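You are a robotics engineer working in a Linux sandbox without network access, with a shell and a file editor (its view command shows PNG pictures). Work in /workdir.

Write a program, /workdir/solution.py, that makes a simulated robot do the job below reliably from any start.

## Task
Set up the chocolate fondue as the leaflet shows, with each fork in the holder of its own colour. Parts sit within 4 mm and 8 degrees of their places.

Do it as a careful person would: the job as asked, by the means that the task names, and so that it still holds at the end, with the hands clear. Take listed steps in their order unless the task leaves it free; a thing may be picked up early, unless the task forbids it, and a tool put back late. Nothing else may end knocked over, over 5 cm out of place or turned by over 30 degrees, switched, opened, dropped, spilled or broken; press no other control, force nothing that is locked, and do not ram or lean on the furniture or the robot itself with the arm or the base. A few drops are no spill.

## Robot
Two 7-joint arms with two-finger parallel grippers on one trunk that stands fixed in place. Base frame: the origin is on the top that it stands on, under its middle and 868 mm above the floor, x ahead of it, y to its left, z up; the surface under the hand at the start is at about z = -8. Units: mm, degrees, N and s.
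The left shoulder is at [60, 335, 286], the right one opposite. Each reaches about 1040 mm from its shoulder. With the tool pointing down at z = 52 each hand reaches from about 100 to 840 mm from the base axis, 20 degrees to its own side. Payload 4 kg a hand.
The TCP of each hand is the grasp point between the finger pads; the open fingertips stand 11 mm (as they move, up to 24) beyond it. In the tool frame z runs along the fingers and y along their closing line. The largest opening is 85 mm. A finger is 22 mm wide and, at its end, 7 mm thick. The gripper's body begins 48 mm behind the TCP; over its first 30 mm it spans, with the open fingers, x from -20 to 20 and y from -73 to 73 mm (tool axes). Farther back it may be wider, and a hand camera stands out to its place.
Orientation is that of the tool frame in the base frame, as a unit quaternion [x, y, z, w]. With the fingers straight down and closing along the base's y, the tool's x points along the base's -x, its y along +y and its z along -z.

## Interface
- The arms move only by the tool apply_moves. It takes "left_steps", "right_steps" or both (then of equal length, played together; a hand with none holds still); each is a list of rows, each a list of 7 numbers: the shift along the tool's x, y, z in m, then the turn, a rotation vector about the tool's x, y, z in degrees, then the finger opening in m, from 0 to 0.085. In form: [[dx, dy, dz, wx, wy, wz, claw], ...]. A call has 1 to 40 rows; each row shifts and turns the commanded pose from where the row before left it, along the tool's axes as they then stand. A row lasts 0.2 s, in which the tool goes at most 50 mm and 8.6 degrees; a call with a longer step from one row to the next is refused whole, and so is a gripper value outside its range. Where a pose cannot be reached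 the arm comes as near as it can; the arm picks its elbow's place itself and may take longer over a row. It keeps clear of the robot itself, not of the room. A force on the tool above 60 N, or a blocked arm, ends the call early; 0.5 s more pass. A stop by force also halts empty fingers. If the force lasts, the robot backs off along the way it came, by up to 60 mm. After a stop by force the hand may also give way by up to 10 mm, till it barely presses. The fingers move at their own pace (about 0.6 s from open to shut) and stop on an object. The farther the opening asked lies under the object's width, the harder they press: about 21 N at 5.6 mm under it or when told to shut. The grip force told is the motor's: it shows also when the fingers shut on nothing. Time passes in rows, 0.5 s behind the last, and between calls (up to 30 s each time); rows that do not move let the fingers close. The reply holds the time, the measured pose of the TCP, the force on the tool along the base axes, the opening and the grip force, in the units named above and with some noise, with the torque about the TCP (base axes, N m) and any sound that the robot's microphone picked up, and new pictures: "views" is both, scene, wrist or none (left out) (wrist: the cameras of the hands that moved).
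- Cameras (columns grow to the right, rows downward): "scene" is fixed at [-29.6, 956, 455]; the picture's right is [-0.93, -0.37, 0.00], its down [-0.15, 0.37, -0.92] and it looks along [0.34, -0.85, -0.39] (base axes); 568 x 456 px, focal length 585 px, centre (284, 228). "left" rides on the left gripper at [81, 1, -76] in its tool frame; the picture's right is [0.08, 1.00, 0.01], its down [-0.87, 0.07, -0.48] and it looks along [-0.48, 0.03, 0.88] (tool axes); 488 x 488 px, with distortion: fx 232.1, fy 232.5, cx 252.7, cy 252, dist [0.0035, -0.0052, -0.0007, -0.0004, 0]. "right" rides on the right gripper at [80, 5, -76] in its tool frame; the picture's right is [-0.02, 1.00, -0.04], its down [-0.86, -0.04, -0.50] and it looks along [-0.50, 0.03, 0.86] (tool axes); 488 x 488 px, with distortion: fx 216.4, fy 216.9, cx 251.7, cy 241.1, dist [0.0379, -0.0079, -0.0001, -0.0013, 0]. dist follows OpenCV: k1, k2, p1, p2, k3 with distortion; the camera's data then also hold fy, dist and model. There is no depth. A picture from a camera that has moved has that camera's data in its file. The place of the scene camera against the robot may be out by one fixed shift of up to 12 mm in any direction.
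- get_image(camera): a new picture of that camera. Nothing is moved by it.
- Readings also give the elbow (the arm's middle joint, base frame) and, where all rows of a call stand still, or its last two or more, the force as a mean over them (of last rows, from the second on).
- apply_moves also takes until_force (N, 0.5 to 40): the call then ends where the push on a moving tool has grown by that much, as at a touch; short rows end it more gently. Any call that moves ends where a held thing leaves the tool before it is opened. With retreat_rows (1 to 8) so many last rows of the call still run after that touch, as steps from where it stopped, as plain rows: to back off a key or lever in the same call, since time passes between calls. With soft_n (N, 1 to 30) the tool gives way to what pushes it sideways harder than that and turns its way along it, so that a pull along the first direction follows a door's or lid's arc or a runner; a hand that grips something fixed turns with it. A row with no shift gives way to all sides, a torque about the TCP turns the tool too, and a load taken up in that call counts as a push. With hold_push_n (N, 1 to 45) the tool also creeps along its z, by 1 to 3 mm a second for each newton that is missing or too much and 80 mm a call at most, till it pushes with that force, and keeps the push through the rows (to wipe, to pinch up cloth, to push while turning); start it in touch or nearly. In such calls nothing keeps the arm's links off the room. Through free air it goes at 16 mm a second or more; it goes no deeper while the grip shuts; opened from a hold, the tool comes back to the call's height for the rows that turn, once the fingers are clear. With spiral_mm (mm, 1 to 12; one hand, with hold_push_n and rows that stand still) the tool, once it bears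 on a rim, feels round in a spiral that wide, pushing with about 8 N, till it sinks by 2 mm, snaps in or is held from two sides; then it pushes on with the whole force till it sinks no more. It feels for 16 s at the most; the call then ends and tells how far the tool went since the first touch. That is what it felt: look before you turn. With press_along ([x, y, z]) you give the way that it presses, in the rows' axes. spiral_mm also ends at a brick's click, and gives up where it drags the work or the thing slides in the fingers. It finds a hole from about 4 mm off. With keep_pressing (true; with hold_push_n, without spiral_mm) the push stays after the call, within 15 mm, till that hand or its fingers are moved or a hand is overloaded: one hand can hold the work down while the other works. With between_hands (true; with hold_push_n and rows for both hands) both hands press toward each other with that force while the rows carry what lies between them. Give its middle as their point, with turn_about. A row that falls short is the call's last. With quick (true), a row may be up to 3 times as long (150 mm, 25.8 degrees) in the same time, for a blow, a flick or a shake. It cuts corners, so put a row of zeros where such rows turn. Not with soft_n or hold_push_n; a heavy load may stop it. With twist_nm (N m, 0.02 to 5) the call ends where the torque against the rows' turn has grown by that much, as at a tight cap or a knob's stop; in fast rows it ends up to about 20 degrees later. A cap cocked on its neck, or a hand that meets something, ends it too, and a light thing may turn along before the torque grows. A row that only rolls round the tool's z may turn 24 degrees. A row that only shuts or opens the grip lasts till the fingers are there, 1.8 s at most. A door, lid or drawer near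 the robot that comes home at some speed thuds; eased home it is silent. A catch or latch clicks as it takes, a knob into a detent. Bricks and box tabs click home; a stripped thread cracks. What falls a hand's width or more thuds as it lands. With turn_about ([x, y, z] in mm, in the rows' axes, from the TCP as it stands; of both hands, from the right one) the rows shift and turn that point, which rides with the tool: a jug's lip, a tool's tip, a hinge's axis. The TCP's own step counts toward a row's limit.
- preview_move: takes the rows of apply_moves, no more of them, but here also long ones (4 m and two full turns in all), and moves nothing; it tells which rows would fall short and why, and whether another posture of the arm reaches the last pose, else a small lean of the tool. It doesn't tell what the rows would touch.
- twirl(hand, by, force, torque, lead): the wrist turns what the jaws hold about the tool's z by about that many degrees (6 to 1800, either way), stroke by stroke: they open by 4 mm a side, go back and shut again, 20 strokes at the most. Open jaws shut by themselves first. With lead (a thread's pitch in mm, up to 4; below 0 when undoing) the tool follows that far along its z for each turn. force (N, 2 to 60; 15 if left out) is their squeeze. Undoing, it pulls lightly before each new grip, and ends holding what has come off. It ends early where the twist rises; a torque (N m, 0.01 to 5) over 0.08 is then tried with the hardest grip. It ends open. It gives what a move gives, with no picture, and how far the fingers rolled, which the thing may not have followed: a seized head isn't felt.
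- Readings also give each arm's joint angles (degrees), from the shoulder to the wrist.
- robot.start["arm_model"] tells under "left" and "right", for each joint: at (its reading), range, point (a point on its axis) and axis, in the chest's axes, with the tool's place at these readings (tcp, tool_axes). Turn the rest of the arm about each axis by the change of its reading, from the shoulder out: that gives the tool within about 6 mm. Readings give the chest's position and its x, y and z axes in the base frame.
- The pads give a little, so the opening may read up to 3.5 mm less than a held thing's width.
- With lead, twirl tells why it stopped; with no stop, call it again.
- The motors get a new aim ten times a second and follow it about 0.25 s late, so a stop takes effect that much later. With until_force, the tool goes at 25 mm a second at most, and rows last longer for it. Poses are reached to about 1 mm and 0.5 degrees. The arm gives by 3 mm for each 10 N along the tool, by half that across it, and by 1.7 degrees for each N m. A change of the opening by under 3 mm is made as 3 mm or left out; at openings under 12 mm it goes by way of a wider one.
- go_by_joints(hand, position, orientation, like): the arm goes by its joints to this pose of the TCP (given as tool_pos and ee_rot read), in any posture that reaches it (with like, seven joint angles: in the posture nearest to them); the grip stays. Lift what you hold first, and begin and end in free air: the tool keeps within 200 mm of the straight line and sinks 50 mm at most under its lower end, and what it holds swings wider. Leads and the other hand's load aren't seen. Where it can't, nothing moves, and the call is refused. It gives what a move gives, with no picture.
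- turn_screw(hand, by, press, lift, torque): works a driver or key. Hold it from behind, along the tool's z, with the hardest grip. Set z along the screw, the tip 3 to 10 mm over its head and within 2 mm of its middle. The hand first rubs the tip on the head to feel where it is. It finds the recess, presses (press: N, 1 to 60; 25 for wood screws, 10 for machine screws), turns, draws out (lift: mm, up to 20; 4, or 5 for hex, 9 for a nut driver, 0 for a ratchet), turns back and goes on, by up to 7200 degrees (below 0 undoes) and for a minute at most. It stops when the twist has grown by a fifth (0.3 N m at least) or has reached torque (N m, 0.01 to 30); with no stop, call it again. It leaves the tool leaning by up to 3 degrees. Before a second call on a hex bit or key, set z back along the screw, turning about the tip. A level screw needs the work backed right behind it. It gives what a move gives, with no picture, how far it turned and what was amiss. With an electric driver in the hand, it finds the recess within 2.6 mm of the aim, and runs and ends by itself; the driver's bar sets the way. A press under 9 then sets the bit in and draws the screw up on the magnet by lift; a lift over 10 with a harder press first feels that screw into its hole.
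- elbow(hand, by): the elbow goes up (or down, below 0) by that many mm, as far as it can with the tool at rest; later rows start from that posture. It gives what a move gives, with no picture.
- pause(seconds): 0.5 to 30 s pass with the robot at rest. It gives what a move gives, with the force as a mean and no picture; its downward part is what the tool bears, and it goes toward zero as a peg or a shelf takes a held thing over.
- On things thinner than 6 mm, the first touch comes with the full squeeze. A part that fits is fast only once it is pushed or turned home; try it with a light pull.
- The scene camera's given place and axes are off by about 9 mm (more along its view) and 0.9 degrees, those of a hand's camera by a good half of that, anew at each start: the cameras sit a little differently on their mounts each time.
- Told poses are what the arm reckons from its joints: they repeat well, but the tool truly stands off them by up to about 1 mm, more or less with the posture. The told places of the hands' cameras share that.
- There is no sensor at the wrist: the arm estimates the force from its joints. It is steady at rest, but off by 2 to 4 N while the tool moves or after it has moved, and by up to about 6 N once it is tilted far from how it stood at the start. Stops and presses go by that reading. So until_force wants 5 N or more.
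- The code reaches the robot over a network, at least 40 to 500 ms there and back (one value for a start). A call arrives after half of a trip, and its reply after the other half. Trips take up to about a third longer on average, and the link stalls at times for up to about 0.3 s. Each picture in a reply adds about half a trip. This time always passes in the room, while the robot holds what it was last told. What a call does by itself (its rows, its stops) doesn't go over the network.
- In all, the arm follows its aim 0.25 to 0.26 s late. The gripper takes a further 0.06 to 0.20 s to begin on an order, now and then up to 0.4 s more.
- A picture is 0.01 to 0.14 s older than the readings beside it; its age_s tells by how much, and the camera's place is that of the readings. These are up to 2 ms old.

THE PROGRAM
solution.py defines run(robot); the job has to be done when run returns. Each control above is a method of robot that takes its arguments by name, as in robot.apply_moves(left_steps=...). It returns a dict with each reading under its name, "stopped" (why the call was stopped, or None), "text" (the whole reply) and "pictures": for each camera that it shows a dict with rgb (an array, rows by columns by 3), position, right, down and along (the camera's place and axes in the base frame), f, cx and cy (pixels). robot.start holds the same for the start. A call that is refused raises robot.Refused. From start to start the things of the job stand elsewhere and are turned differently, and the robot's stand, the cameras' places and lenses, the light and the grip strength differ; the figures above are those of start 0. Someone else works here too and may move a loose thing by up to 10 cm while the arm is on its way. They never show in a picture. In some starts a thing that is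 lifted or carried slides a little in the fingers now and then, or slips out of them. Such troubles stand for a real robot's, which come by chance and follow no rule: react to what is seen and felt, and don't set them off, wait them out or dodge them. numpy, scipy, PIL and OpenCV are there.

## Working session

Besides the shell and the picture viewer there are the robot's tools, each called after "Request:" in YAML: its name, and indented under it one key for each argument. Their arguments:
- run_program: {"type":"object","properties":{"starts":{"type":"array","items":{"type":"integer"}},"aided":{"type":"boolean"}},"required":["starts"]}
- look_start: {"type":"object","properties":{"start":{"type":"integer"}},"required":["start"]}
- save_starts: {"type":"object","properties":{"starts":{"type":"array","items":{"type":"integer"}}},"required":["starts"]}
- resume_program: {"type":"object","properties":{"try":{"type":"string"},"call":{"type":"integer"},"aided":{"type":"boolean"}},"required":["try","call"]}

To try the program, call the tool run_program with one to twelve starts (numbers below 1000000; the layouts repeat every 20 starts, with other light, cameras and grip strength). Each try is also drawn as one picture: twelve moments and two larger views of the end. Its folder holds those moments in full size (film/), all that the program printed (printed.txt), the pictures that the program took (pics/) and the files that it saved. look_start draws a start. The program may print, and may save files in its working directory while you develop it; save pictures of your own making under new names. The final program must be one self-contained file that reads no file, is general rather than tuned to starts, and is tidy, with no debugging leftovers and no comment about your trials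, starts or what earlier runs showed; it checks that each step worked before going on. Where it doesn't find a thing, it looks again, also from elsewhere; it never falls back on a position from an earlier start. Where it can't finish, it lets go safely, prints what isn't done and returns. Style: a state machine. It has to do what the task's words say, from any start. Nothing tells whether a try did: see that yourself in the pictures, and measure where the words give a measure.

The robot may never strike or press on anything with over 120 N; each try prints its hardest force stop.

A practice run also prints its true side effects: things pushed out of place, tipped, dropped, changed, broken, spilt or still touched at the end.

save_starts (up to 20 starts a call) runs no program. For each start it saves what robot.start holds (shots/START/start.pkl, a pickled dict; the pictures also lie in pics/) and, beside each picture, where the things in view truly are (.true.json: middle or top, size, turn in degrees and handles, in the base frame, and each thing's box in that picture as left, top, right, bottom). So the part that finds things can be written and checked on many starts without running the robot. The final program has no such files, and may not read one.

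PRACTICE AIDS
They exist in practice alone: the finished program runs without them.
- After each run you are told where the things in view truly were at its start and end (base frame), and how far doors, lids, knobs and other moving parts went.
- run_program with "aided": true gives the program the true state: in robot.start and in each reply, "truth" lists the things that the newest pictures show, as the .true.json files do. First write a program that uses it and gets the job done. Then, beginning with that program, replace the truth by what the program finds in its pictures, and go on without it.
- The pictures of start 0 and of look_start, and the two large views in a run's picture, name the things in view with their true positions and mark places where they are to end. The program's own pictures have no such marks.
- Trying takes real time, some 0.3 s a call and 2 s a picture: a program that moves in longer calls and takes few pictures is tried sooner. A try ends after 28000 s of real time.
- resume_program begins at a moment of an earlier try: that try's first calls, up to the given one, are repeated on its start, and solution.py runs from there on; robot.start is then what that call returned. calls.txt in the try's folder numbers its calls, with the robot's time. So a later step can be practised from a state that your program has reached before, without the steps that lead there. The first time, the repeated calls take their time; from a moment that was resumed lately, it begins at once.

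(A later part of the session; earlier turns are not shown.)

```bash
cd /workdir && ls && wc -l src/* && cat build.sh && cat src/10_head* src/20_geom* src/30_view* src/35_kit*
```

```text
base.pkl
body.py
build.sh
cal.pkl
col.pkl
consts.txt
core.py
data.py
dev.py
dims.py
drop.py
ed.py
exp1.py
exp2.py
exp3.py
exp4.py
fits.pkl
fx.pkl
id0.pkl
id1.pkl
known20.pkl
known22.pkl
known25.pkl
known27.pkl
known28.pkl
known30.pkl
lf.sh
lg.py
lib0.py
lv.sh
m2.py
m3.py
m4.py
m5.py
meas.py
mont.py
mv.py
o1.txt
o2.txt
off.py
pics
rep.py
runs
sh.py
shots
solution.py
src
src_v1
src_v2
src_v3
start0
sv.py
t1.py
t10.py
t11.py
t12.py
t13.py
t14.py
t15.py
t16.py
t17.py
t18.py
t19.py
t2.py
t20.py
t21.py
t22.py
t23.py
t24.py
t25.py
t26.py
t27.py
t3.py
t4.py
t5.py
t6.py
t7.py
t8.py
t9.py
tk.py
truth.pkl
tt.py
v
vis0.py
w13.pkl
   14 src/10_head.py
  142 src/20_geom.py
   86 src/30_view.py
  150 src/35_kit.py
  224 src/40_fit.py
   98 src/42_tumbled.py
  111 src/45_calib.py
  153 src/50_arm.py
  168 src/60_plan.py
   89 src/70_scene.py
  534 src/80_task.py
 1769 total
#!/bin/bash
cd /workdir
python3 - "$@" <<'P'
import glob,sys
s="\n\n".join(open(f).read().strip("\n")+"\n" for f in sorted(glob.glob('src/[0-9]*.py')))
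open('core.py','w').write(s)
for f in sys.argv[1:]: s+="\n\n"+open(f).read()
open('solution.py','w').write(s); compile(s,'solution.py','exec')
P
"""Sets up the chocolate fondue as its leaflet shows.

Order: burner cup, fuel tub, flame ring, three legs, pot ring, pot, four forks.
All positions come from the hand cameras, which are first calibrated on the
speckles of the granite base.  A state machine then takes each part through
find, grasp, carry, seat, release and verify.  Units: mm, degrees, N.
"""
from dataclasses import dataclass, field, replace
from itertools import product

import cv2
import numpy as np
from scipy.optimize import least_squares
from scipy.spatial.transform import Rotation
# ---------------------------------------------------------------- geometry

UP = np.array([0.0, 0.0, 1.0])
DOWN = np.diag([-1.0, 1.0, -1.0])


def turn(vector):
    """Rotation matrix of a rotation vector in degrees."""
    return cv2.Rodrigues(np.radians(np.asarray(vector, float)))[0]


def spin(yaw):
    return turn([0, 0, yaw])


def pointing(axis):
    """Axes whose z is the given direction and whose y is level."""
    x, y, z = axis
    return spin(np.degrees(np.arctan2(y, x))) @ turn([0, np.degrees(np.arctan2(np.hypot(x, y), z)), 0])


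def rotvec(R):
    return Rotation.from_matrix(R).as_rotvec(degrees=True)


def frame(yaw, tilt=0.0, roll=0.0):
    """Tool axes: fingers down, turned by yaw; a negative tilt raises the camera."""
    return spin(yaw) @ turn([0, -tilt, 0]) @ turn([roll, 0, 0]) @ DOWN


def angles(R, near=0.0):
    """Inverse of frame(), with the yaw unwrapped toward `near`."""
    M = R @ DOWN
    yaw = np.degrees(np.arctan2(M[1, 0], M[0, 0]))
    return np.array([near + wrap(yaw - near), np.degrees(np.arcsin(M[2, 0])),
                     np.degrees(np.arctan2(M[2, 1], M[2, 2]))])


def wrap(angle, period=360.0):
    return (angle + period / 2) % period - period / 2


def norm(v):
    return np.linalg.norm(v, axis=-1)


def unit(v):
    return v / np.maximum(norm(v), 1e-9)[..., None]


def polar(radius, angle, z=0.0):
    a = np.radians(angle)
    return np.stack(np.broadcast_arrays(radius * np.cos(a), radius * np.sin(a), z), -1)


def around(count):
    return np.arange(count) * 360.0 / count


@dataclass
class Pose:
    p: np.ndarray
    R: np.ndarray = field(default_factory=lambda: np.eye(3))

    def __call__(self, points):
        return np.asarray(points, float) @ self.R.T + self.p

    def __matmul__(self, other):
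        return Pose(self(other.p), self.R @ other.R)

    def inverse(self):
        return Pose(-self.R.T @ self.p, self.R.T)

    def moved(self, shift):
        return Pose(self.p + shift, self.R)

    def nudged(self, x):
        """Shifted by x[:3] and turned about its origin by x[3:], in outer axes."""
        return Pose(self.p + x[:3], turn(x[3:]) @ self.R)

    @property
    def axis(self):
        return self.R[:, 2]

    @property
    def lean(self):
        return np.degrees(np.arccos(np.clip(self.R[2, 2], -1, 1)))

    @property
    def yaw(self):
        return np.degrees(np.arctan2(self.R[1, 0] - self.R[0, 1], self.R[0, 0] + self.R[1, 1]))


def grid(pose, half_x, half_y, step):
    """Points on the xy plane of a pose, laid out as a picture."""
    x, y = np.meshgrid(np.arange(-half_x, half_x + 1e-6, step), np.arange(-half_y, half_y + 1e-6, step))
    return pose(np.stack([x, y, 0 * x], -1))


# ---------------------------------------------------------------- the hand

CAMERA_IN_TOOL = np.array([80.0, 0.0, -76.0])
PAD_HALF_WIDTH = 11.0


def tip_reach(gap):
    """How far the fingertips stand beyond the TCP at this opening."""
    return 11 + 57 * (np.sqrt(1 - ((gap / 2 - 6) / 57) ** 2) - 0.768)


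def prism(half_width, corners, step=6.0):
    """Points on a plate with these corners in the yz plane, reaching `half_width` to either side in x."""
    corners = np.array(corners, float)
    rim = np.concatenate([np.linspace(a, b, int(norm(b - a) / step) + 1, endpoint=False)
                          for a, b in zip(corners, np.roll(corners, -1, 0))])
    return np.array([[x, y, z] for x in np.linspace(-half_width, half_width, int(2 * half_width / step) + 2)
                     for y, z in rim])


def box(low, high, step=9.0):
    """Points on the surface of a box."""
    axes = [np.linspace(a, b, int((b - a) / step) + 2) for a, b in zip(low, high)]
    points = np.stack(np.meshgrid(*axes), -1).reshape(-1, 3)
    return points[((points == low) | (points == high)).any(1)]


def finger_bodies(gap):
    """The two pads, then the links behind them, each as points in tool axes."""
    g, t = gap / 2, tip_reach(gap)
    crank = np.radians(33) - np.arcsin((g - 6) / 57)
    y, z = 31 + 32 * np.cos(crank), -83 + 32 * np.sin(crank)
    one_side = [prism(PAD_HALF_WIDTH, [(g, t), (g + 7.5, t), (g + 14, t - 32), (g, t - 38)]),
                prism(13.5, [(g + 2, t - 38), (g + 14, t - 32), (g + 31, t - 46), (g + 31, t - 57), (g + 2, t - 52)]),
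                prism(13.5, [(g + 31, t - 48), (y + 7, z + 2), (y, z - 7), (g + 20, t - 55)]),
                prism(19.5, [(g + 2, t - 42), (g + 12, t - 42), (20, -78), (8, -72)])]
    return [body * (1, side, 1) for body in one_side for side in (1, -1)]


PALM = [box((-20, -38, -78), (20, 38, -52)),
        np.concatenate([polar(r, around(28), z) for z in range(-140, -77, 10) for r in (38, 29)])]
BEHIND_PALM = [box((-60, -20, -120), (-38, 20, -85)), box((66, -16, -125), (100, 20, -70)),
               box((-46, -46, -330), (46, 46, -138), 20), box((46, -46, -170), (82, 46, -138), 15)]
# ---------------------------------------------------------------- pictures

class View:
    """A picture of a hand camera, with its lens and its place."""

    def __init__(self, picture, tool, gap):
        self.rgb = np.asarray(picture["rgb"], np.float32)
        self.tool, self.gap = tool, gap
        axes = np.array([picture["right"], picture["down"], picture["along"]]).T
        self.told = Pose(np.array(picture["position"], float), Rotation.from_matrix(axes).as_matrix())
        self.focal = np.array([picture["f"], picture.get("fy", picture["f"])])
        self.centre = np.array([picture["cx"], picture["cy"]]) - 0.5
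        self.dist = np.array(picture.get("dist", np.zeros(5)), float)
        self.size = np.array(self.rgb.shape[1::-1])
        self.adjust(np.zeros(6), np.ones(3))

    def mount(self, correction):
        self.pose = self.told @ Pose(correction[:3], turn(correction[3:]))

    def adjust(self, correction, white):
        """Applies the camera's calibration: its true mounting and its white balance."""
        self.mount(correction)
        self.colour = self.rgb * np.float32(white)
        self.grey = self.colour.mean(2)
        self.clear = 1 - self.cover([self.tool(body) for body in finger_bodies(self.gap) + PALM], 4)

    def cover(self, bodies, margin):
        """Mask of the pixels behind some convex bodies, each given by its points."""
        mask = np.zeros(self.rgb.shape[:2], np.uint8)
        for points in bodies:
            local = (points - self.pose.p) @ self.pose.R
            points = points[local[:, 2] > 0.35 * norm(local[:, :2])]
            if len(points) > 2:
                cv2.fillConvexPoly(mask, cv2.convexHull(np.round(self.project(points)).astype(np.int32)), 1)
        return cv2.dilate(mask, np.ones((2 * margin + 1,) * 2, np.uint8)).astype(np.float32)

    def clear_of(self, points):
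        """Mask of the pixels that show neither the hand nor a dense cloud of points."""
        mask = np.pad(self.clear, 1)
        columns, rows = np.clip(np.round(self.project(points)) + 1, 0, self.size + 1).astype(int).T
        mask[rows, columns] = 0
        return cv2.erode(mask[1:-1, 1:-1], np.ones((4, 4), np.uint8))

    def distort(self, x, y):
        k1, k2, p1, p2, k3 = self.dist
        r2 = np.minimum(x * x + y * y, 3.0)
        gain = 1 + r2 * (k1 + r2 * (k2 + r2 * k3))
        return np.stack([x * gain + 2 * p1 * x * y + p2 * (r2 + 2 * x * x),
                         y * gain + p1 * (r2 + 2 * y * y) + 2 * p2 * x * y], -1)

    def project(self, points):
        local = (points - self.pose.p) @ self.pose.R
        depth = np.maximum(local[..., 2], 0.1 * norm(local) + 1e-6)
        return self.distort(local[..., 0] / depth, local[..., 1] / depth) * self.focal + self.centre

    def rays(self, pixels):
        """Lines of sight through pixels, in camera axes."""
        seen = (pixels - self.centre) / self.focal
        ideal = seen.copy()
        for _ in range(6):
            ideal += seen - self.distort(ideal[..., 0], ideal[..., 1])
        return np.concatenate([ideal, np.ones(ideal.shape[:-1] + (1,))], -1)

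    def on_level(self, rays, z):
        d = rays @ self.pose.R.T
        return self.pose.p + d * ((z - self.pose.p[2]) / d[..., 2])[..., None]

    def sample(self, image, points):
        return lookup(image, self.project(points))


def lookup(image, pixels):
    """Values of an image at an array of pixel positions; zero outside it."""
    flat = np.float32(pixels).reshape(-1, 2)
    padded = np.zeros((len(flat) // 1024 + 1, 1024, 2), np.float32)
    padded.reshape(-1, 2)[:len(flat)] = flat
    values = cv2.remap(image, padded, None, cv2.INTER_LINEAR)
    return values.reshape((-1,) + image.shape[2:])[:len(flat)].reshape(pixels.shape[:-1] + image.shape[2:])


def blur(image, sigma):
    return cv2.GaussianBlur(image, (0, 0), sigma)


def ramp(value, low, high):
    return np.clip((value - low) / (high - low), 0, 1)
# ---------------------------------------------------------------- the kit, at its nominal size

@dataclass
class Tube:
    """An upright rod or ring within a part."""
    z0: float
    z1: float
    radius: float
    hole: float = 0.0
    x: float = 0.0
    y: float = 0.0
    top_radius: float = None
    marked: tuple = ()      # radii of the circles on its top that show against the part itself
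    drawn: bool = True      # False if it only stands in for a shape's bulk

    def __post_init__(self):
        if self.top_radius is None:
            self.top_radius = self.radius

    def scaled(self, k):
        return Tube(*(k * v for v in (self.z0, self.z1, self.radius, self.hole, self.x, self.y, self.top_radius)),
                    tuple(k * r for r in self.marked), self.drawn)


@dataclass
class Grip:
    """How a part is held: across its middle, or by its wall at `offset` from the middle."""
    width: float
    tips: tuple             # heights for the lowest fingertip corner, the best one first
    offset: float = 0.0
    lying: tuple = ()       # heights on its axis at which it is taken when it lies, the best one first
    play: tuple = (1.5, 0.3, 1.5, 0.4, 2, 0.4)      # how much it may settle in the fingers, along and about the tool's axes

    def scaled(self, k):
        return replace(self, width=k * self.width, tips=tuple(k * z for z in self.tips), offset=k * self.offset,
                       lying=tuple(k * z for z in self.lying))


@dataclass
class Kind:
    """What a part looks like.  Its origin is the middle of its underside."""
    name: str
    tubes: list
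    probes: list = ()       # (paint, height, inner radius, outer radius, weight): what to look for
    may_lean: float = 3.0   # how far from upright it is commonly found
    tips_over: bool = False     # whether it stands only by leaning on its holder
    period: float = 0.0     # the turn after which it looks the same; 0 if it is round
    key: tuple = None       # (paint, points, share): at least that share of the points shows the paint; -1: none does
    coat: tuple = None      # (paint, range of heights, radius): where that paint shows from any side
    grip: Grip = None
    least: tuple = (0, 0)   # the least score of the probes and the least share of edges that count as seeing it

    def scaled(self, k):
        return replace(self, tubes=[t.scaled(k) for t in self.tubes],
                       grip=self.grip and self.grip.scaled(k),
                       coat=self.coat and (self.coat[0], np.multiply(self.coat[1], k), self.coat[2] * k),
                       key=self.key and (self.key[0], self.key[1] * k, self.key[2]),
                       probes=[(paint, z * k, r0 * k, r1 * k, w) for paint, z, r0, r1, w in self.probes])

    @property
    def height(self):
        return max(t.z1 for t in self.tubes)

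    @property
    def radius(self):
        return max(np.hypot(t.x, t.y) + max(t.radius, t.top_radius) for t in self.tubes)


COLOURS = ("red", "green", "blue", "yellow")
SLAB_HALF = np.array([130.0, 82.0])
SLAB_THICKNESS = 18.2
OWN_ERROR = np.array([0.35, 0.35, 0.35, 0.06, 0.06, 0.06])
HOLDER_SPOTS = np.array([[x * 110.2, y * 39.4, 0] for x in (-1, 1) for y in (-1, 1)])
HOLDER_HEIGHT = 38.8
SOCKET_SPOTS = polar(61.05, np.array([90, 210, 330]))
SOCKET_HEIGHT = 14.65
ROD_PLAY, WALL_PLAY = (0.2, 0.2, 1, 0.15, 0.15, 0.1), (2, 1, 2, 2, 3, 2)

BASE = Kind("granite base",
            [Tube(0, HOLDER_HEIGHT, 11.27, 4.3, x, y, marked=(4.3,)) for x, y, _ in HOLDER_SPOTS]
            + [Tube(0, SOCKET_HEIGHT, 10.3, 5, x, y) for x, y, _ in SOCKET_SPOTS] + [Tube(0, 4.95, 30.4, 26.6)])
CUP = Kind("burner cup", [Tube(0, 25, 25.4, 22.2, marked=(25.4, 22.2)), Tube(0, 2.5, 22.5)],
           [("rim", 25, 21, 26.5, 1), ("grey", 25, 0, 24, 0.4), ("grey", 25, 29, 34, -0.3), ("iron", 25, 22, 25, -0.5)],
           coat=("grey", (2, 23), 20), grip=Grip(50.8, (8, 13.5), lying=(17, 12)), least=(0.78, 0.58))
TUB = Kind("fuel tub", [Tube(0, 33.7, 20.5, marked=(18.25,))], [("blue", 33.7, 0, 17, 1), ("blue", 33.7, 23, 28, -1)],
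           may_lean=25, key=("blue", polar(15, around(16), 33.7), 0.55), coat=("grey", (3, 30), 12),
           grip=Grip(41, (23.5,), lying=(20, 28, 14)), least=(0.42, 0.4))
FLAME = Kind("flame ring", [Tube(0, 17.8, 27.9, 10.5, marked=(10.5,))],
             [("copper", 17.8, 12, 27, 0.9), ("copper", 17.8, 0, 8, -0.3), ("copper", 17.8, 32, 38, -0.7),
              ("rim", 17.8, 9, 12, 0.4)],
             period=45, key=("copper", polar(19.5, around(8), 17.8), -1), coat=("copper", (3, 15), 19),
             grip=Grip(55.8, (4,), lying=(13, 9)), least=(0.6, 0.55))
LEG = Kind("leg", [Tube(0, 11, 4.2), Tube(11, 13.5, 4.6, top_radius=7.4), Tube(13.5, 86.5, 7.4), Tube(86.5, 94, 3.8),
                   Tube(94, 98.6, 3.8, top_radius=1.5)],
           [("iron", z, *band) for z in (20, 40, 60, 80) for band in ((0, 5, 0.25), (11, 15, -0.25))],
           coat=("iron", (15, 85), 0), grip=Grip(14.8, (54, 64), lying=(60, 72, 48, 36, 24), play=ROD_PLAY), least=(0.36, 0.48))
RING = Kind("pot ring", [Tube(0, 7.6, 55, 45.5)] + [Tube(0, 7.6, 11.2, 5, x, y) for x, y, _ in SOCKET_SPOTS],
            [("iron", 6, 46, 54, 1), ("iron", 6, 28, 39, -0.7), ("iron", 6, 60, 68, -0.4)],
            period=120, key=("iron", np.concatenate([spot + polar(8, around(8), 6) for spot in SOCKET_SPOTS]), 0.4),
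            coat=("iron", (2, 6), 50), grip=Grip(11.2, (-6,), 49.6, play=WALL_PLAY), least=(0.4, 0.55))
POT = Kind("pot", [Tube(0, 8, 43), Tube(8, 17.3, 46.5, top_radius=52.8), Tube(17.3, 66.6, 52.8, marked=(49.5, 52.8)),
                   *[Tube(48, 66, 9, x=x, drawn=False) for x in range(60, 104, 7)]],
           [("rim", 67, 49, 54, 1), ("red", 67, 0, 44, -0.4), ("red", 45, 50, 60, 0.6)], may_lean=12,
           period=360, key=("red", np.array([[x, y, 56] for x in range(66, 108, 6) for y in (-7, 0, 7)]), 0.4),
           coat=("red", (15, 60), 53), grip=Grip(6.6, (42,), 49.6, play=WALL_PLAY), least=(0.45, 0.45))
FORKS = {colour: Kind(f"{colour} fork",
                      [Tube(0, 44, 2.6, drawn=False), Tube(44, 90, 1.8), Tube(90, 96, 3.7, top_radius=5.8),
                       Tube(96, 133.5, 5.8, top_radius=5.9, marked=(5.9,)), Tube(133.5, 146.3, 5.9, top_radius=6.3),
                       Tube(146.3, 153.5, 6.3, top_radius=4.7)],
                      [(colour, z, 0, 4, 1 / 3) for z in (138, 143, 148)] + [(colour, 143, 10, 14, -1)], may_lean=6, tips_over=True,
                      key=(colour, np.outer((138, 143, 148), UP), 0.5), coat=(colour, (136, 151), 0),
                      grip=Grip(12.6, (112, 122), lying=(112, 124, 102, 142), play=ROD_PLAY), least=(0.55, 0.4))
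         for colour in COLOURS}

GLASSES = [Kind("glass", [Tube(0, z + 7, 30, top_radius=40)], [("rim", z, r - 2.5, r + 1.5, 1)])
           for z in (66, 72, 78) for r in (32, 35)]
BLOCK_HEIGHT = 11.7
BOARD_FITTINGS = Kind("stands and blocks of the board, from under the base's middle",
                      [Tube(0, 12, 12, x=-171.5, y=y) for y in (4.5, 59.5, 113.5)]
                      + [Tube(0, 39, 12, x=x, y=-31) for x in (203, 262, 321, 380)]
                      + [Tube(0, BLOCK_HEIGHT, 7, x=x - 295, y=y + 65) for r in (40, 50, 60) for x, y, _ in polar(r, around(4))])
BOARD_MIDDLE, BOARD_HALF, BOARD_THICKNESS = np.array([0, 19.5]), np.array([435, 133]), 12.0


@dataclass(eq=False)
class Item:
    """A thing in the room."""
    kind: Kind
    pose: Pose
    inspections: int = 0    # how often it has been looked at from close by
    vague: bool = False     # whether it is seen too poorly to tell its ends apart

    @property
    def middle(self):
        return self.pose(self.kind.height / 2 * UP)

    @property
    def top(self):
        return self.surface(5)[:, 2].max()

    def surface(self, step=1.4):
        points = []
        for t in self.kind.tubes:
            widest = max(t.radius, t.top_radius)
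            a = around(int(6.3 * widest / step) + 4)
            for share in np.linspace(0, 1, int((t.z1 - t.z0) / step) + 2):
                outer, z = t.radius + share * (t.top_radius - t.radius), t.z0 + share * (t.z1 - t.z0)
                radii = np.append(np.arange(t.hole, outer, step), outer) if share in (0, 1) else [outer]
                points += [polar(r, a, z) + (t.x, t.y, 0) for r in radii]
        return self.pose(np.concatenate(points))
```

```bash
cd /workdir && cat src/40_fit* src/42_tumbled*
```

```text
# ---------------------------------------------------------------- finding and fitting parts

def paint(view, name):
    """For each pixel, how well it matches a paint, from 0 to 1."""
    hue, saturation, _ = cv2.split(cv2.cvtColor(view.colour / 255, cv2.COLOR_RGB2HSV))
    shade = view.grey / np.median(view.grey[view.clear > 0])
    if name == "iron":
        return np.float32(ramp(shade, 0.65, 0.45) * ramp(saturation, 0.5, 0.3))
    if name == "grey":
        return np.float32(ramp(saturation, 0.26, 0.14))
    middle, width, least = {"red": (0, 15, 0.3), "copper": (22, 10, 0.45), "yellow": (53, 10, 0.42),
                            "green": (122, 40, 0.25), "blue": (214, 28, 0.25)}[name]
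    return np.float32(ramp(np.abs(wrap(hue - middle)), width + 2, width - 2)
                      * ramp(saturation, least - 0.06, least + 0.06) * ramp(shade, 0.15, 0.25))


def contrast_image(view):
    r, g, b = cv2.split(view.colour)
    return cv2.merge([view.grey, r - g, b - g])


def edge_field(image):
    """Edge strength times (cos, sin) of twice the direction across the edge."""
    image = blur(image, 0.7)
    gy, gx = np.gradient(image / (blur(image[..., 0], 4)[..., None] + 20), axis=(0, 1))
    tensor = np.stack([(gx * gx - gy * gy).sum(2), (2 * gx * gy).sum(2)], -1)
    return tensor / ((gx * gx + gy * gy).sum(2)[..., None] + 0.03 ** 2)


def candidates(kind, views, centre, half, count):
    """The likeliest spots for a part that stands upright within a box round `centre`: [(score, point)]."""
    step = 1.5
    reach = step * np.ceil(max(p[3] for p in kind.probes) / step)
    floor = grid(Pose(np.asarray(centre, float)), half[0] + reach, half[1] + reach, step)
    offsets = grid(Pose(np.zeros(3)), reach, reach, step)
    distance, direction = norm(offsets), 2 * np.arctan2(offsets[..., 1], offsets[..., 0])
    paints = {name: [paint(v, name) for v in views] for name in {p[0] for p in kind.probes} - {"rim"}}
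    score = 0
    for name, z, inner, outer, weight in kind.probes:
        points = floor + z * UP
        seen = [v.sample(v.clear, points) > 0.99 for v in views]
        total = np.maximum(np.sum(seen, 0), 3)
        band = (distance >= inner) & (distance <= outer)
        kernel = np.float32(weight * band / band.sum())
        if name == "rim":
            mean = sum(edge_field(v.sample(contrast_image(v), points)) * s[..., None]
                       for v, s in zip(views, seen)) / total[..., None]
            layers = [(mean[..., 0], kernel * np.cos(direction)), (mean[..., 1], kernel * np.sin(direction))]
        else:
            layers = [(sum(v.sample(p, points) * s for v, p, s in zip(views, paints[name], seen)) / total, kernel)]
        score = score + sum(cv2.filter2D(np.float32(layer), -1, np.float32(k)) for layer, k in layers)
    inner = slice(int(reach / step), -int(reach / step))
    score, floor, found = score[inner, inner], floor[inner, inner], []
    for _ in range(count):
        at = np.unravel_index(score.argmax(), score.shape)
        found.append((float(score[at]), floor[at]))
        score[norm(floor - floor[at]) < max(16, 0.6 * kind.radius)] = -1
    return found


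def blocked(tubes, points, eye, both_ways):
    """Whether the line of sight to each point runs through the tubes (if both_ways, also behind it)."""
    ray = eye - points
    rise = np.where(np.abs(ray[:, 2]) < 1e-6, 1e-6, ray[:, 2])
    flat = ray[:, :2]
    hit = np.zeros(len(points), bool)
    for t in tubes:
        ends = np.sort([(t.z0 + 0.2 - points[:, 2]) / rise, (t.z1 - 0.2 - points[:, 2]) / rise], 0)
        first, last = np.maximum(ends[0], np.where(both_ways, -9, 0)), np.minimum(ends[1], 1)
        start = points[:, :2] - (t.x, t.y)
        nearest = np.clip(-(start * flat).sum(1) / ((flat * flat).sum(1) + 1e-9), first, last)
        near, a, b = (norm(start + s[:, None] * flat) for s in (nearest, first, last))
        hit |= (first < last) & (near < min(t.radius, t.top_radius) - 0.2) & (np.maximum(a, b) > t.hole + 0.2 * (t.hole > 0))
    return hit


def outline(tubes, eye):
    """Points and directions of the edges of a part that show from `eye`, in the part's axes."""
    points, directions, marked = [], [], []
    for t in (t for t in tubes if t.drawn):
        middle = np.array([t.x, t.y, 0])
        circles = {(t.z0, t.radius), (t.z1, t.top_radius), (t.z0, t.hole), (t.z1, t.hole)} | {(t.z1, r) for r in t.marked}
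        for z, r in sorted(c for c in circles if c[1] > 2):
            a = around(int(np.clip(1.8 * r, 12, 64)))
            points.append(middle + polar(r, a, z))
            directions.append(polar(1, a + 90))
            marked.append(np.full(len(a), z == t.z1 and r in t.marked))
        bearing = np.degrees(np.arctan2(eye[1] - t.y, eye[0] - t.x))
        away = np.hypot(eye[0] - t.x, eye[1] - t.y)
        share = (np.arange(int((t.z1 - t.z0) / 3)) + 0.5) * 3 / (t.z1 - t.z0)
        for side in (-1, 1) if away > 1.3 * t.radius else ():
            a = bearing + side * np.degrees(np.arccos(t.radius / away))
            low, high = polar(t.radius, a, t.z0), polar(t.top_radius, a, t.z1)
            points.append(middle + low + share[:, None] * (high - low))
            directions.append(np.tile(unit(high - low), (len(share), 1)))
            marked.append(np.zeros(len(share), bool))
    points, directions, marked = map(np.concatenate, (points, directions, marked))
    shown = ~blocked(tubes, points, eye, ~marked)
    return points[shown], directions[shown]


def find_edges(view, points, directions, reach):
    """Looks across each model edge for the picture's edge, up to `reach` mm away.

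    An edge must be plain on one side, which those of the granite's speckles are not.
    Returns the normals of the planes through the camera and the edges, and which edges were found.
    """
    pixels = view.project(points)
    along = unit(view.project(points + 0.1 * directions) - pixels)
    across = along[:, ::-1] * (1, -1)
    span = np.maximum(reach * view.focal[0] / norm(points - view.pose.p), 1.2)[:, None]
    offsets = span * np.linspace(-1, 1, 17)
    line = pixels[:, None] + offsets[..., None] * across[:, None]
    image = contrast_image(view)
    ahead, behind = (sum(lookup(image, line + (side * across + k * along)[:, None]) for k in (-1, 0, 1)) / 3
                     for side in (0.8, -0.8))
    strength = norm(ahead - behind) / ((ahead + behind)[..., 0].mean(1, keepdims=True) / 2 + 20)
    flanks = np.array([[lookup(view.grey, line + (side * across + k * along)[:, None]) for k in np.linspace(-3, 3, 5)]
                       for side in (1.8, -1.8)])
    plain = (flanks.std(1) < 0.1 * (flanks.mean(1) + 20)).any(0)
    crest = (strength[:, 1:-1] >= strength[:, :-2]) & (strength[:, 1:-1] >= strength[:, 2:]) & plain[:, 1:-1]
    best = 1 + (crest * strength[:, 1:-1] * np.hanning(23)[4:-4]).argmax(1)
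    row = np.arange(len(points))
    found = crest[row, best - 1] & (strength[row, best] > 0.05)
    shift = offsets[row, best] + span[:, 0] / 8 * peak(*(strength[row, best + k] for k in (-1, 0, 1)))
    rays = view.rays(pixels + np.where(found, shift, 0)[:, None] * across) @ view.pose.R.T
    return unit(np.cross(rays, directions)), found


def visible_outline(kind, pose, view, others):
    points, directions = outline(kind.tubes, pose.inverse()(view.pose.p))
    points, directions = pose(points), directions @ pose.R.T
    shown = view.sample(view.clear, points) > 0.99
    shown &= norm(np.cross(unit(points - view.pose.p), directions)) > 0.2
    for other in others:
        into = other.pose.inverse()
        shown &= ~blocked(other.kind.tubes, into(points), into(view.pose.p), False)
    return points[shown], directions[shown]


@dataclass
class Fit:
    pose: Pose
    support: float = 0.0    # share of the model's edges that the pictures show
    count: int = 0          # number of the model's edge points that were in view
    growth: float = 1.0
    lead: float = 1.0       # by how much it beats the fit of the part turned end for end


def fit(kind, pose, views, spread, reaches=(3, 2, 1.2), others=(), growth=0.0, pivot=None):
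    """Moves a part's model onto the edges in the views.

    `spread` is how far the pose may be off: (x, y, z, about x, about y, about z), in the axes of
    `pivot`, or else in the part's own.
    """
    pivot, result, drift = pivot or pose, Fit(pose), np.zeros(7)
    on_pivot = pivot.inverse() @ pose
    prior = np.diag(1 / np.maximum([*spread[:3], *np.radians(spread[3:]), growth], 1e-5))
    for reach in reaches:
        rows, errors, scales, count = [], [], [], 0
        for view in views:
            points, directions = visible_outline(kind.scaled(result.growth), result.pose, view, others)
            count += len(points)
            if len(points):
                normals, found = find_edges(view, points, directions, reach)
                points, normals = points[found], normals[found]
                arm = points - pivot(drift[:3])
                rows.append(np.column_stack([normals @ pivot.R, np.cross(arm, normals) @ pivot.R, (arm * normals).sum(1)]))
                errors.append(((points - view.pose.p) * normals).sum(1))
                scales.append(0.2 + 0.3 * norm(points - view.pose.p) / view.focal[0])
        if not count:
            return Fit(pose)
        rows, errors, scales = map(np.concatenate, (rows, errors, scales))
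        x = np.zeros(7)
        for loose in np.geomspace(max(reach / 0.5, 1), 1, 6):
            weight = 0.5 / scales / np.sqrt(1 + ((errors + rows @ x) / (scales * loose)) ** 2)
            x = np.linalg.lstsq(np.vstack([rows * weight[:, None], prior]),
                                -np.concatenate([errors * weight, prior @ drift]), rcond=None)[0]
        drift += x
        support = (np.abs(errors + rows @ x) < 1.6 * scales).sum() / count
        result = Fit(pivot @ Pose(drift[:3].copy(), turn(np.degrees(drift[3:6]))) @ on_pivot, support, count, 1 + drift[6])
    return result


def paint_at(views, name, points, unseen=0.5):
    """How well the views show a paint at each of the points."""
    seen = [v.sample(v.clear, points) > 0.99 for v in views]
    return (sum(v.sample(paint(v, name), points) * s for v, s in zip(views, seen)) + 0.01 * unseen) / (sum(seen) + 0.01)


def turned_to_key(kind, pose, views):
    """The pose, turned about its axis till the part's eyes, dots or handle lie where they are seen."""
    name, points, share = kind.key
    yaws = np.arange(0, kind.period, 1.0)
    score = np.sign(share) * paint_at(views, name, np.array([pose(points @ spin(y).T) for y in yaws])).mean(1)
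    top = np.clip(score - 0.5 * (score.max() + np.median(score)), 0, None)
    top *= np.abs(wrap(yaws - yaws[score.argmax()], kind.period)) < 20
    phase = np.angle((top * np.exp(2j * np.pi * yaws / kind.period)).sum())
    return pose @ Pose(np.zeros(3), spin(phase * kind.period / (2 * np.pi)))


def settle(kind, point, views, others=()):
    """The best fit of a part near a candidate spot: upright if that fits well, else leaning."""
    pose = Pose(point)
    if kind.period:
        pose = turned_to_key(kind, pose, views)
    best = fit(kind, pose, views, (3, 3, 1, 1, 1, 2), (3, 2, 1.2), others)
    top = Pose(kind.height * UP)
    leans = [np.zeros(3)] + [polar(0.7 * kind.may_lean, a) for a in around(6) if kind.may_lean > 3]
    for lean in leans:
        if best.support > 0.75 and lean.any():
            break
        start = (pose @ top).nudged(np.r_[0, 0, 0, lean]) @ top.inverse()
        tried = fit(kind, start, views, (8, 8, 5, 12, 12, 2), (6, 4, 2.5, 1.5, 1.2), others)
        if tried.support > best.support + 0.03:
            best = tried
    return replace(best, pose=turned_to_key(kind, best.pose, views)) if kind.period not in (0, 120) else best


def convincing(kind, found, views):
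    """Whether a fit shows that the part is really there."""
    if kind.key and paint_at(views, kind.key[0], found.pose(kind.key[1]), unseen=1).mean() < kind.key[2]:
        return False
    return found.support >= kind.least[1]
# ---------------------------------------------------------------- parts that have fallen

def smoothness(view):
    """One where the picture is plain or shows a straight edge, zero on the granite's speckles."""
    return np.float32(ramp(cv2.cornerMinEigenVal(np.log(blur(view.grey, 0.7) + 12), 4), 0.003, 0.0006))


class Likeness:
    """Rates many guesses at once of where a part's middle is and which way its axis points."""
    POINTS = 40

    def __init__(self, kind, views, known, ground):
        self.kind, self.views = kind, views
        self.ground, self.above_all = ground, Terrain(ground, known).maps[-1]
        cloud = np.concatenate([thing.surface(2) for thing in known])
        self.clear = [v.clear_of(cloud) for v in views]
        middle = kind.height / 2 * UP
        tubes = [t for t in kind.tubes if not (t.x or t.y)]
        outlines = [outline(tubes, middle + polar(300, a)[[1, 2, 0]]) for a in range(5, 180, 10)]
        picks = [np.linspace(0, len(points) - 1, self.POINTS).astype(int) for points, _ in outlines]
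        self.outlines = np.array([[p[k] - middle, p[k] + d[k] - middle] for (p, d), k in zip(outlines, picks)])
        self.probes = [(name, polar((inner + outer) / 2, around(6 if outer > 6 else 1), z) - middle, weight)
                       for name, z, inner, outer, weight in kind.probes if name != "rim"]
        self.edges = [blur(edge_field(contrast_image(v)), 1) * clear[..., None] for v, clear in zip(views, self.clear)]
        self.paints = {name: [blur(paint(v, name) * (smoothness(v) if name in ("iron", "grey") else 1), 1) * clear
                              for v, clear in zip(views, self.clear)] for name, _, _ in [kind.coat, *self.probes]}

    def coat_at(self, points):
        return sum(v.sample(image, points) for v, image in zip(self.views, self.paints[self.kind.coat[0]]))

    def out_of_rest(self, middles, axes):
        """How far the part's axis would reach into the ground, or one half of it would hang in the air."""
        points = [middles + share * self.kind.height * axes for share in (-0.5, -0.25, 0, 0.25, 0.5)]
        sunk = np.array([self.ground[Terrain.cells(p)] - p[:, 2] for p in points])
        aloft = np.array([p[:, 2] - self.above_all[Terrain.cells(p)] for p in points]) - self.kind.radius
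        return sunk.max(0).clip(0) + np.maximum(aloft[:3].min(0), aloft[2:].min(0)).clip(0)

    def __call__(self, middles, axes):
        total, seen = 0, 0
        for k, view in enumerate(self.views):
            toward = unit(view.pose.p - middles)
            side = unit(np.cross(axes, toward))
            facing = np.stack([np.cross(side, axes), side, axes], 1)
            aspect = np.degrees(np.arccos(0.999 * (toward * axes).sum(1))).astype(int) // 10
            pixels = view.project(middles[:, None, None] + self.outlines[aspect] @ facing[:, None])
            x, y = np.moveaxis(unit(pixels[:, 1] - pixels[:, 0]), -1, 0)
            edges = lookup(self.edges[k], pixels[:, 0])
            total += 2 * (edges[..., 0] * (y * y - x * x) - edges[..., 1] * 2 * x * y).mean(1)
            for name, points, weight in self.probes:
                total += weight * view.sample(self.paints[name][k], middles[:, None] + points @ facing).mean(1)
            seen += lookup(view.clear + self.clear[k], pixels[:, 0]).mean(1) / 2
        return total / np.maximum(seen, 3) - 0.03 * self.out_of_rest(middles, axes)


def fallen_poses(likeness, space, count=8):
    """Likely poses, in any posture, of a part that shows its paint at some of the points of `space`."""
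    dice, kind = np.random.default_rng(0), likeness.kind
    _, z, radius = kind.coat
    evidence = np.float64(likeness.coat_at(space)) ** 4 + 1e-9
    tries = 40000
    axes = unit(dice.normal(size=(tries, 3)))
    middles = (space[dice.choice(len(space), tries, p=evidence / evidence.sum())]
               - (dice.uniform(*z, (tries, 1)) - kind.height / 2) * axes
               + radius * unit(np.cross(axes, dice.normal(size=(tries, 3)))))
    scores = np.concatenate([likeness(middles[k:k + 4000], axes[k:k + 4000]) for k in range(0, tries, 4000)])
    reach = max(kind.height / 2, kind.tubes[0].radius)
    for keep, step in zip(np.geomspace(4000, 300, 40).astype(int), np.geomspace(5, 0.5, 40)):
        best = np.argsort(-scores)[:keep]
        middles, axes, scores = middles[best], axes[best], scores[best]
        turned = unit(axes + dice.normal(0, step / reach, (keep, 3)))
        shifted = (middles + dice.normal(0, 0.4 * step, (keep, 3)) + dice.normal(0, step, (keep, 1)) * axes
                   + dice.uniform(-0.5, 0.5, (keep, 1)) * kind.height * (turned - axes))
        new = likeness(shifted, turned)
        better = new > scores
        middles[better], axes[better], scores[better] = shifted[better], turned[better], new[better]
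    found = []
    while len(found) < count and scores.max() > 0:
        k = scores.argmax()
        found.append(Pose(middles[k] - kind.height / 2 * axes[k], pointing(axes[k])))
        scores[norm(middles - middles[k]) + reach * norm(axes - axes[k]) < 12] = 0
    return found


def fit_fallen(kind, views, space, known, ground):
    """The likeliest fit of a part in any posture."""
    likeness, rated = Likeness(kind, views, known, ground), [(0.0, Fit(Pose(np.zeros(3))))]
    guesses = fallen_poses(likeness, space)
    for pose in guesses + [guess @ Pose(kind.height * UP, turn([0, 180, 0])) for guess in guesses]:
        if kind.grip.lying or pose.lean < 90:
            pose = fit(kind, pose, views, (4, 4, 4, 6, 6, 0), (4, 2.5), known).pose
            pose = turned_to_key(kind, pose, views) if kind.period > 90 else Pose(pose.p, pointing(pose.axis))
            found = fit(kind, pose, views, (4, 4, 4, 6, 6, 2), others=known)
            if found.count > 60:
                score = likeness(found.pose([kind.height / 2 * UP]), found.pose.axis[None])[0]
                rated.append((found.support + score / 3, found))
    top, best = max(rated, key=lambda pair: pair[0])
    reversed_ratings = [rating for rating, found in rated if found.pose.axis @ best.pose.axis < -0.5]
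    return replace(best, lead=top - max(reversed_ratings, default=0))
```

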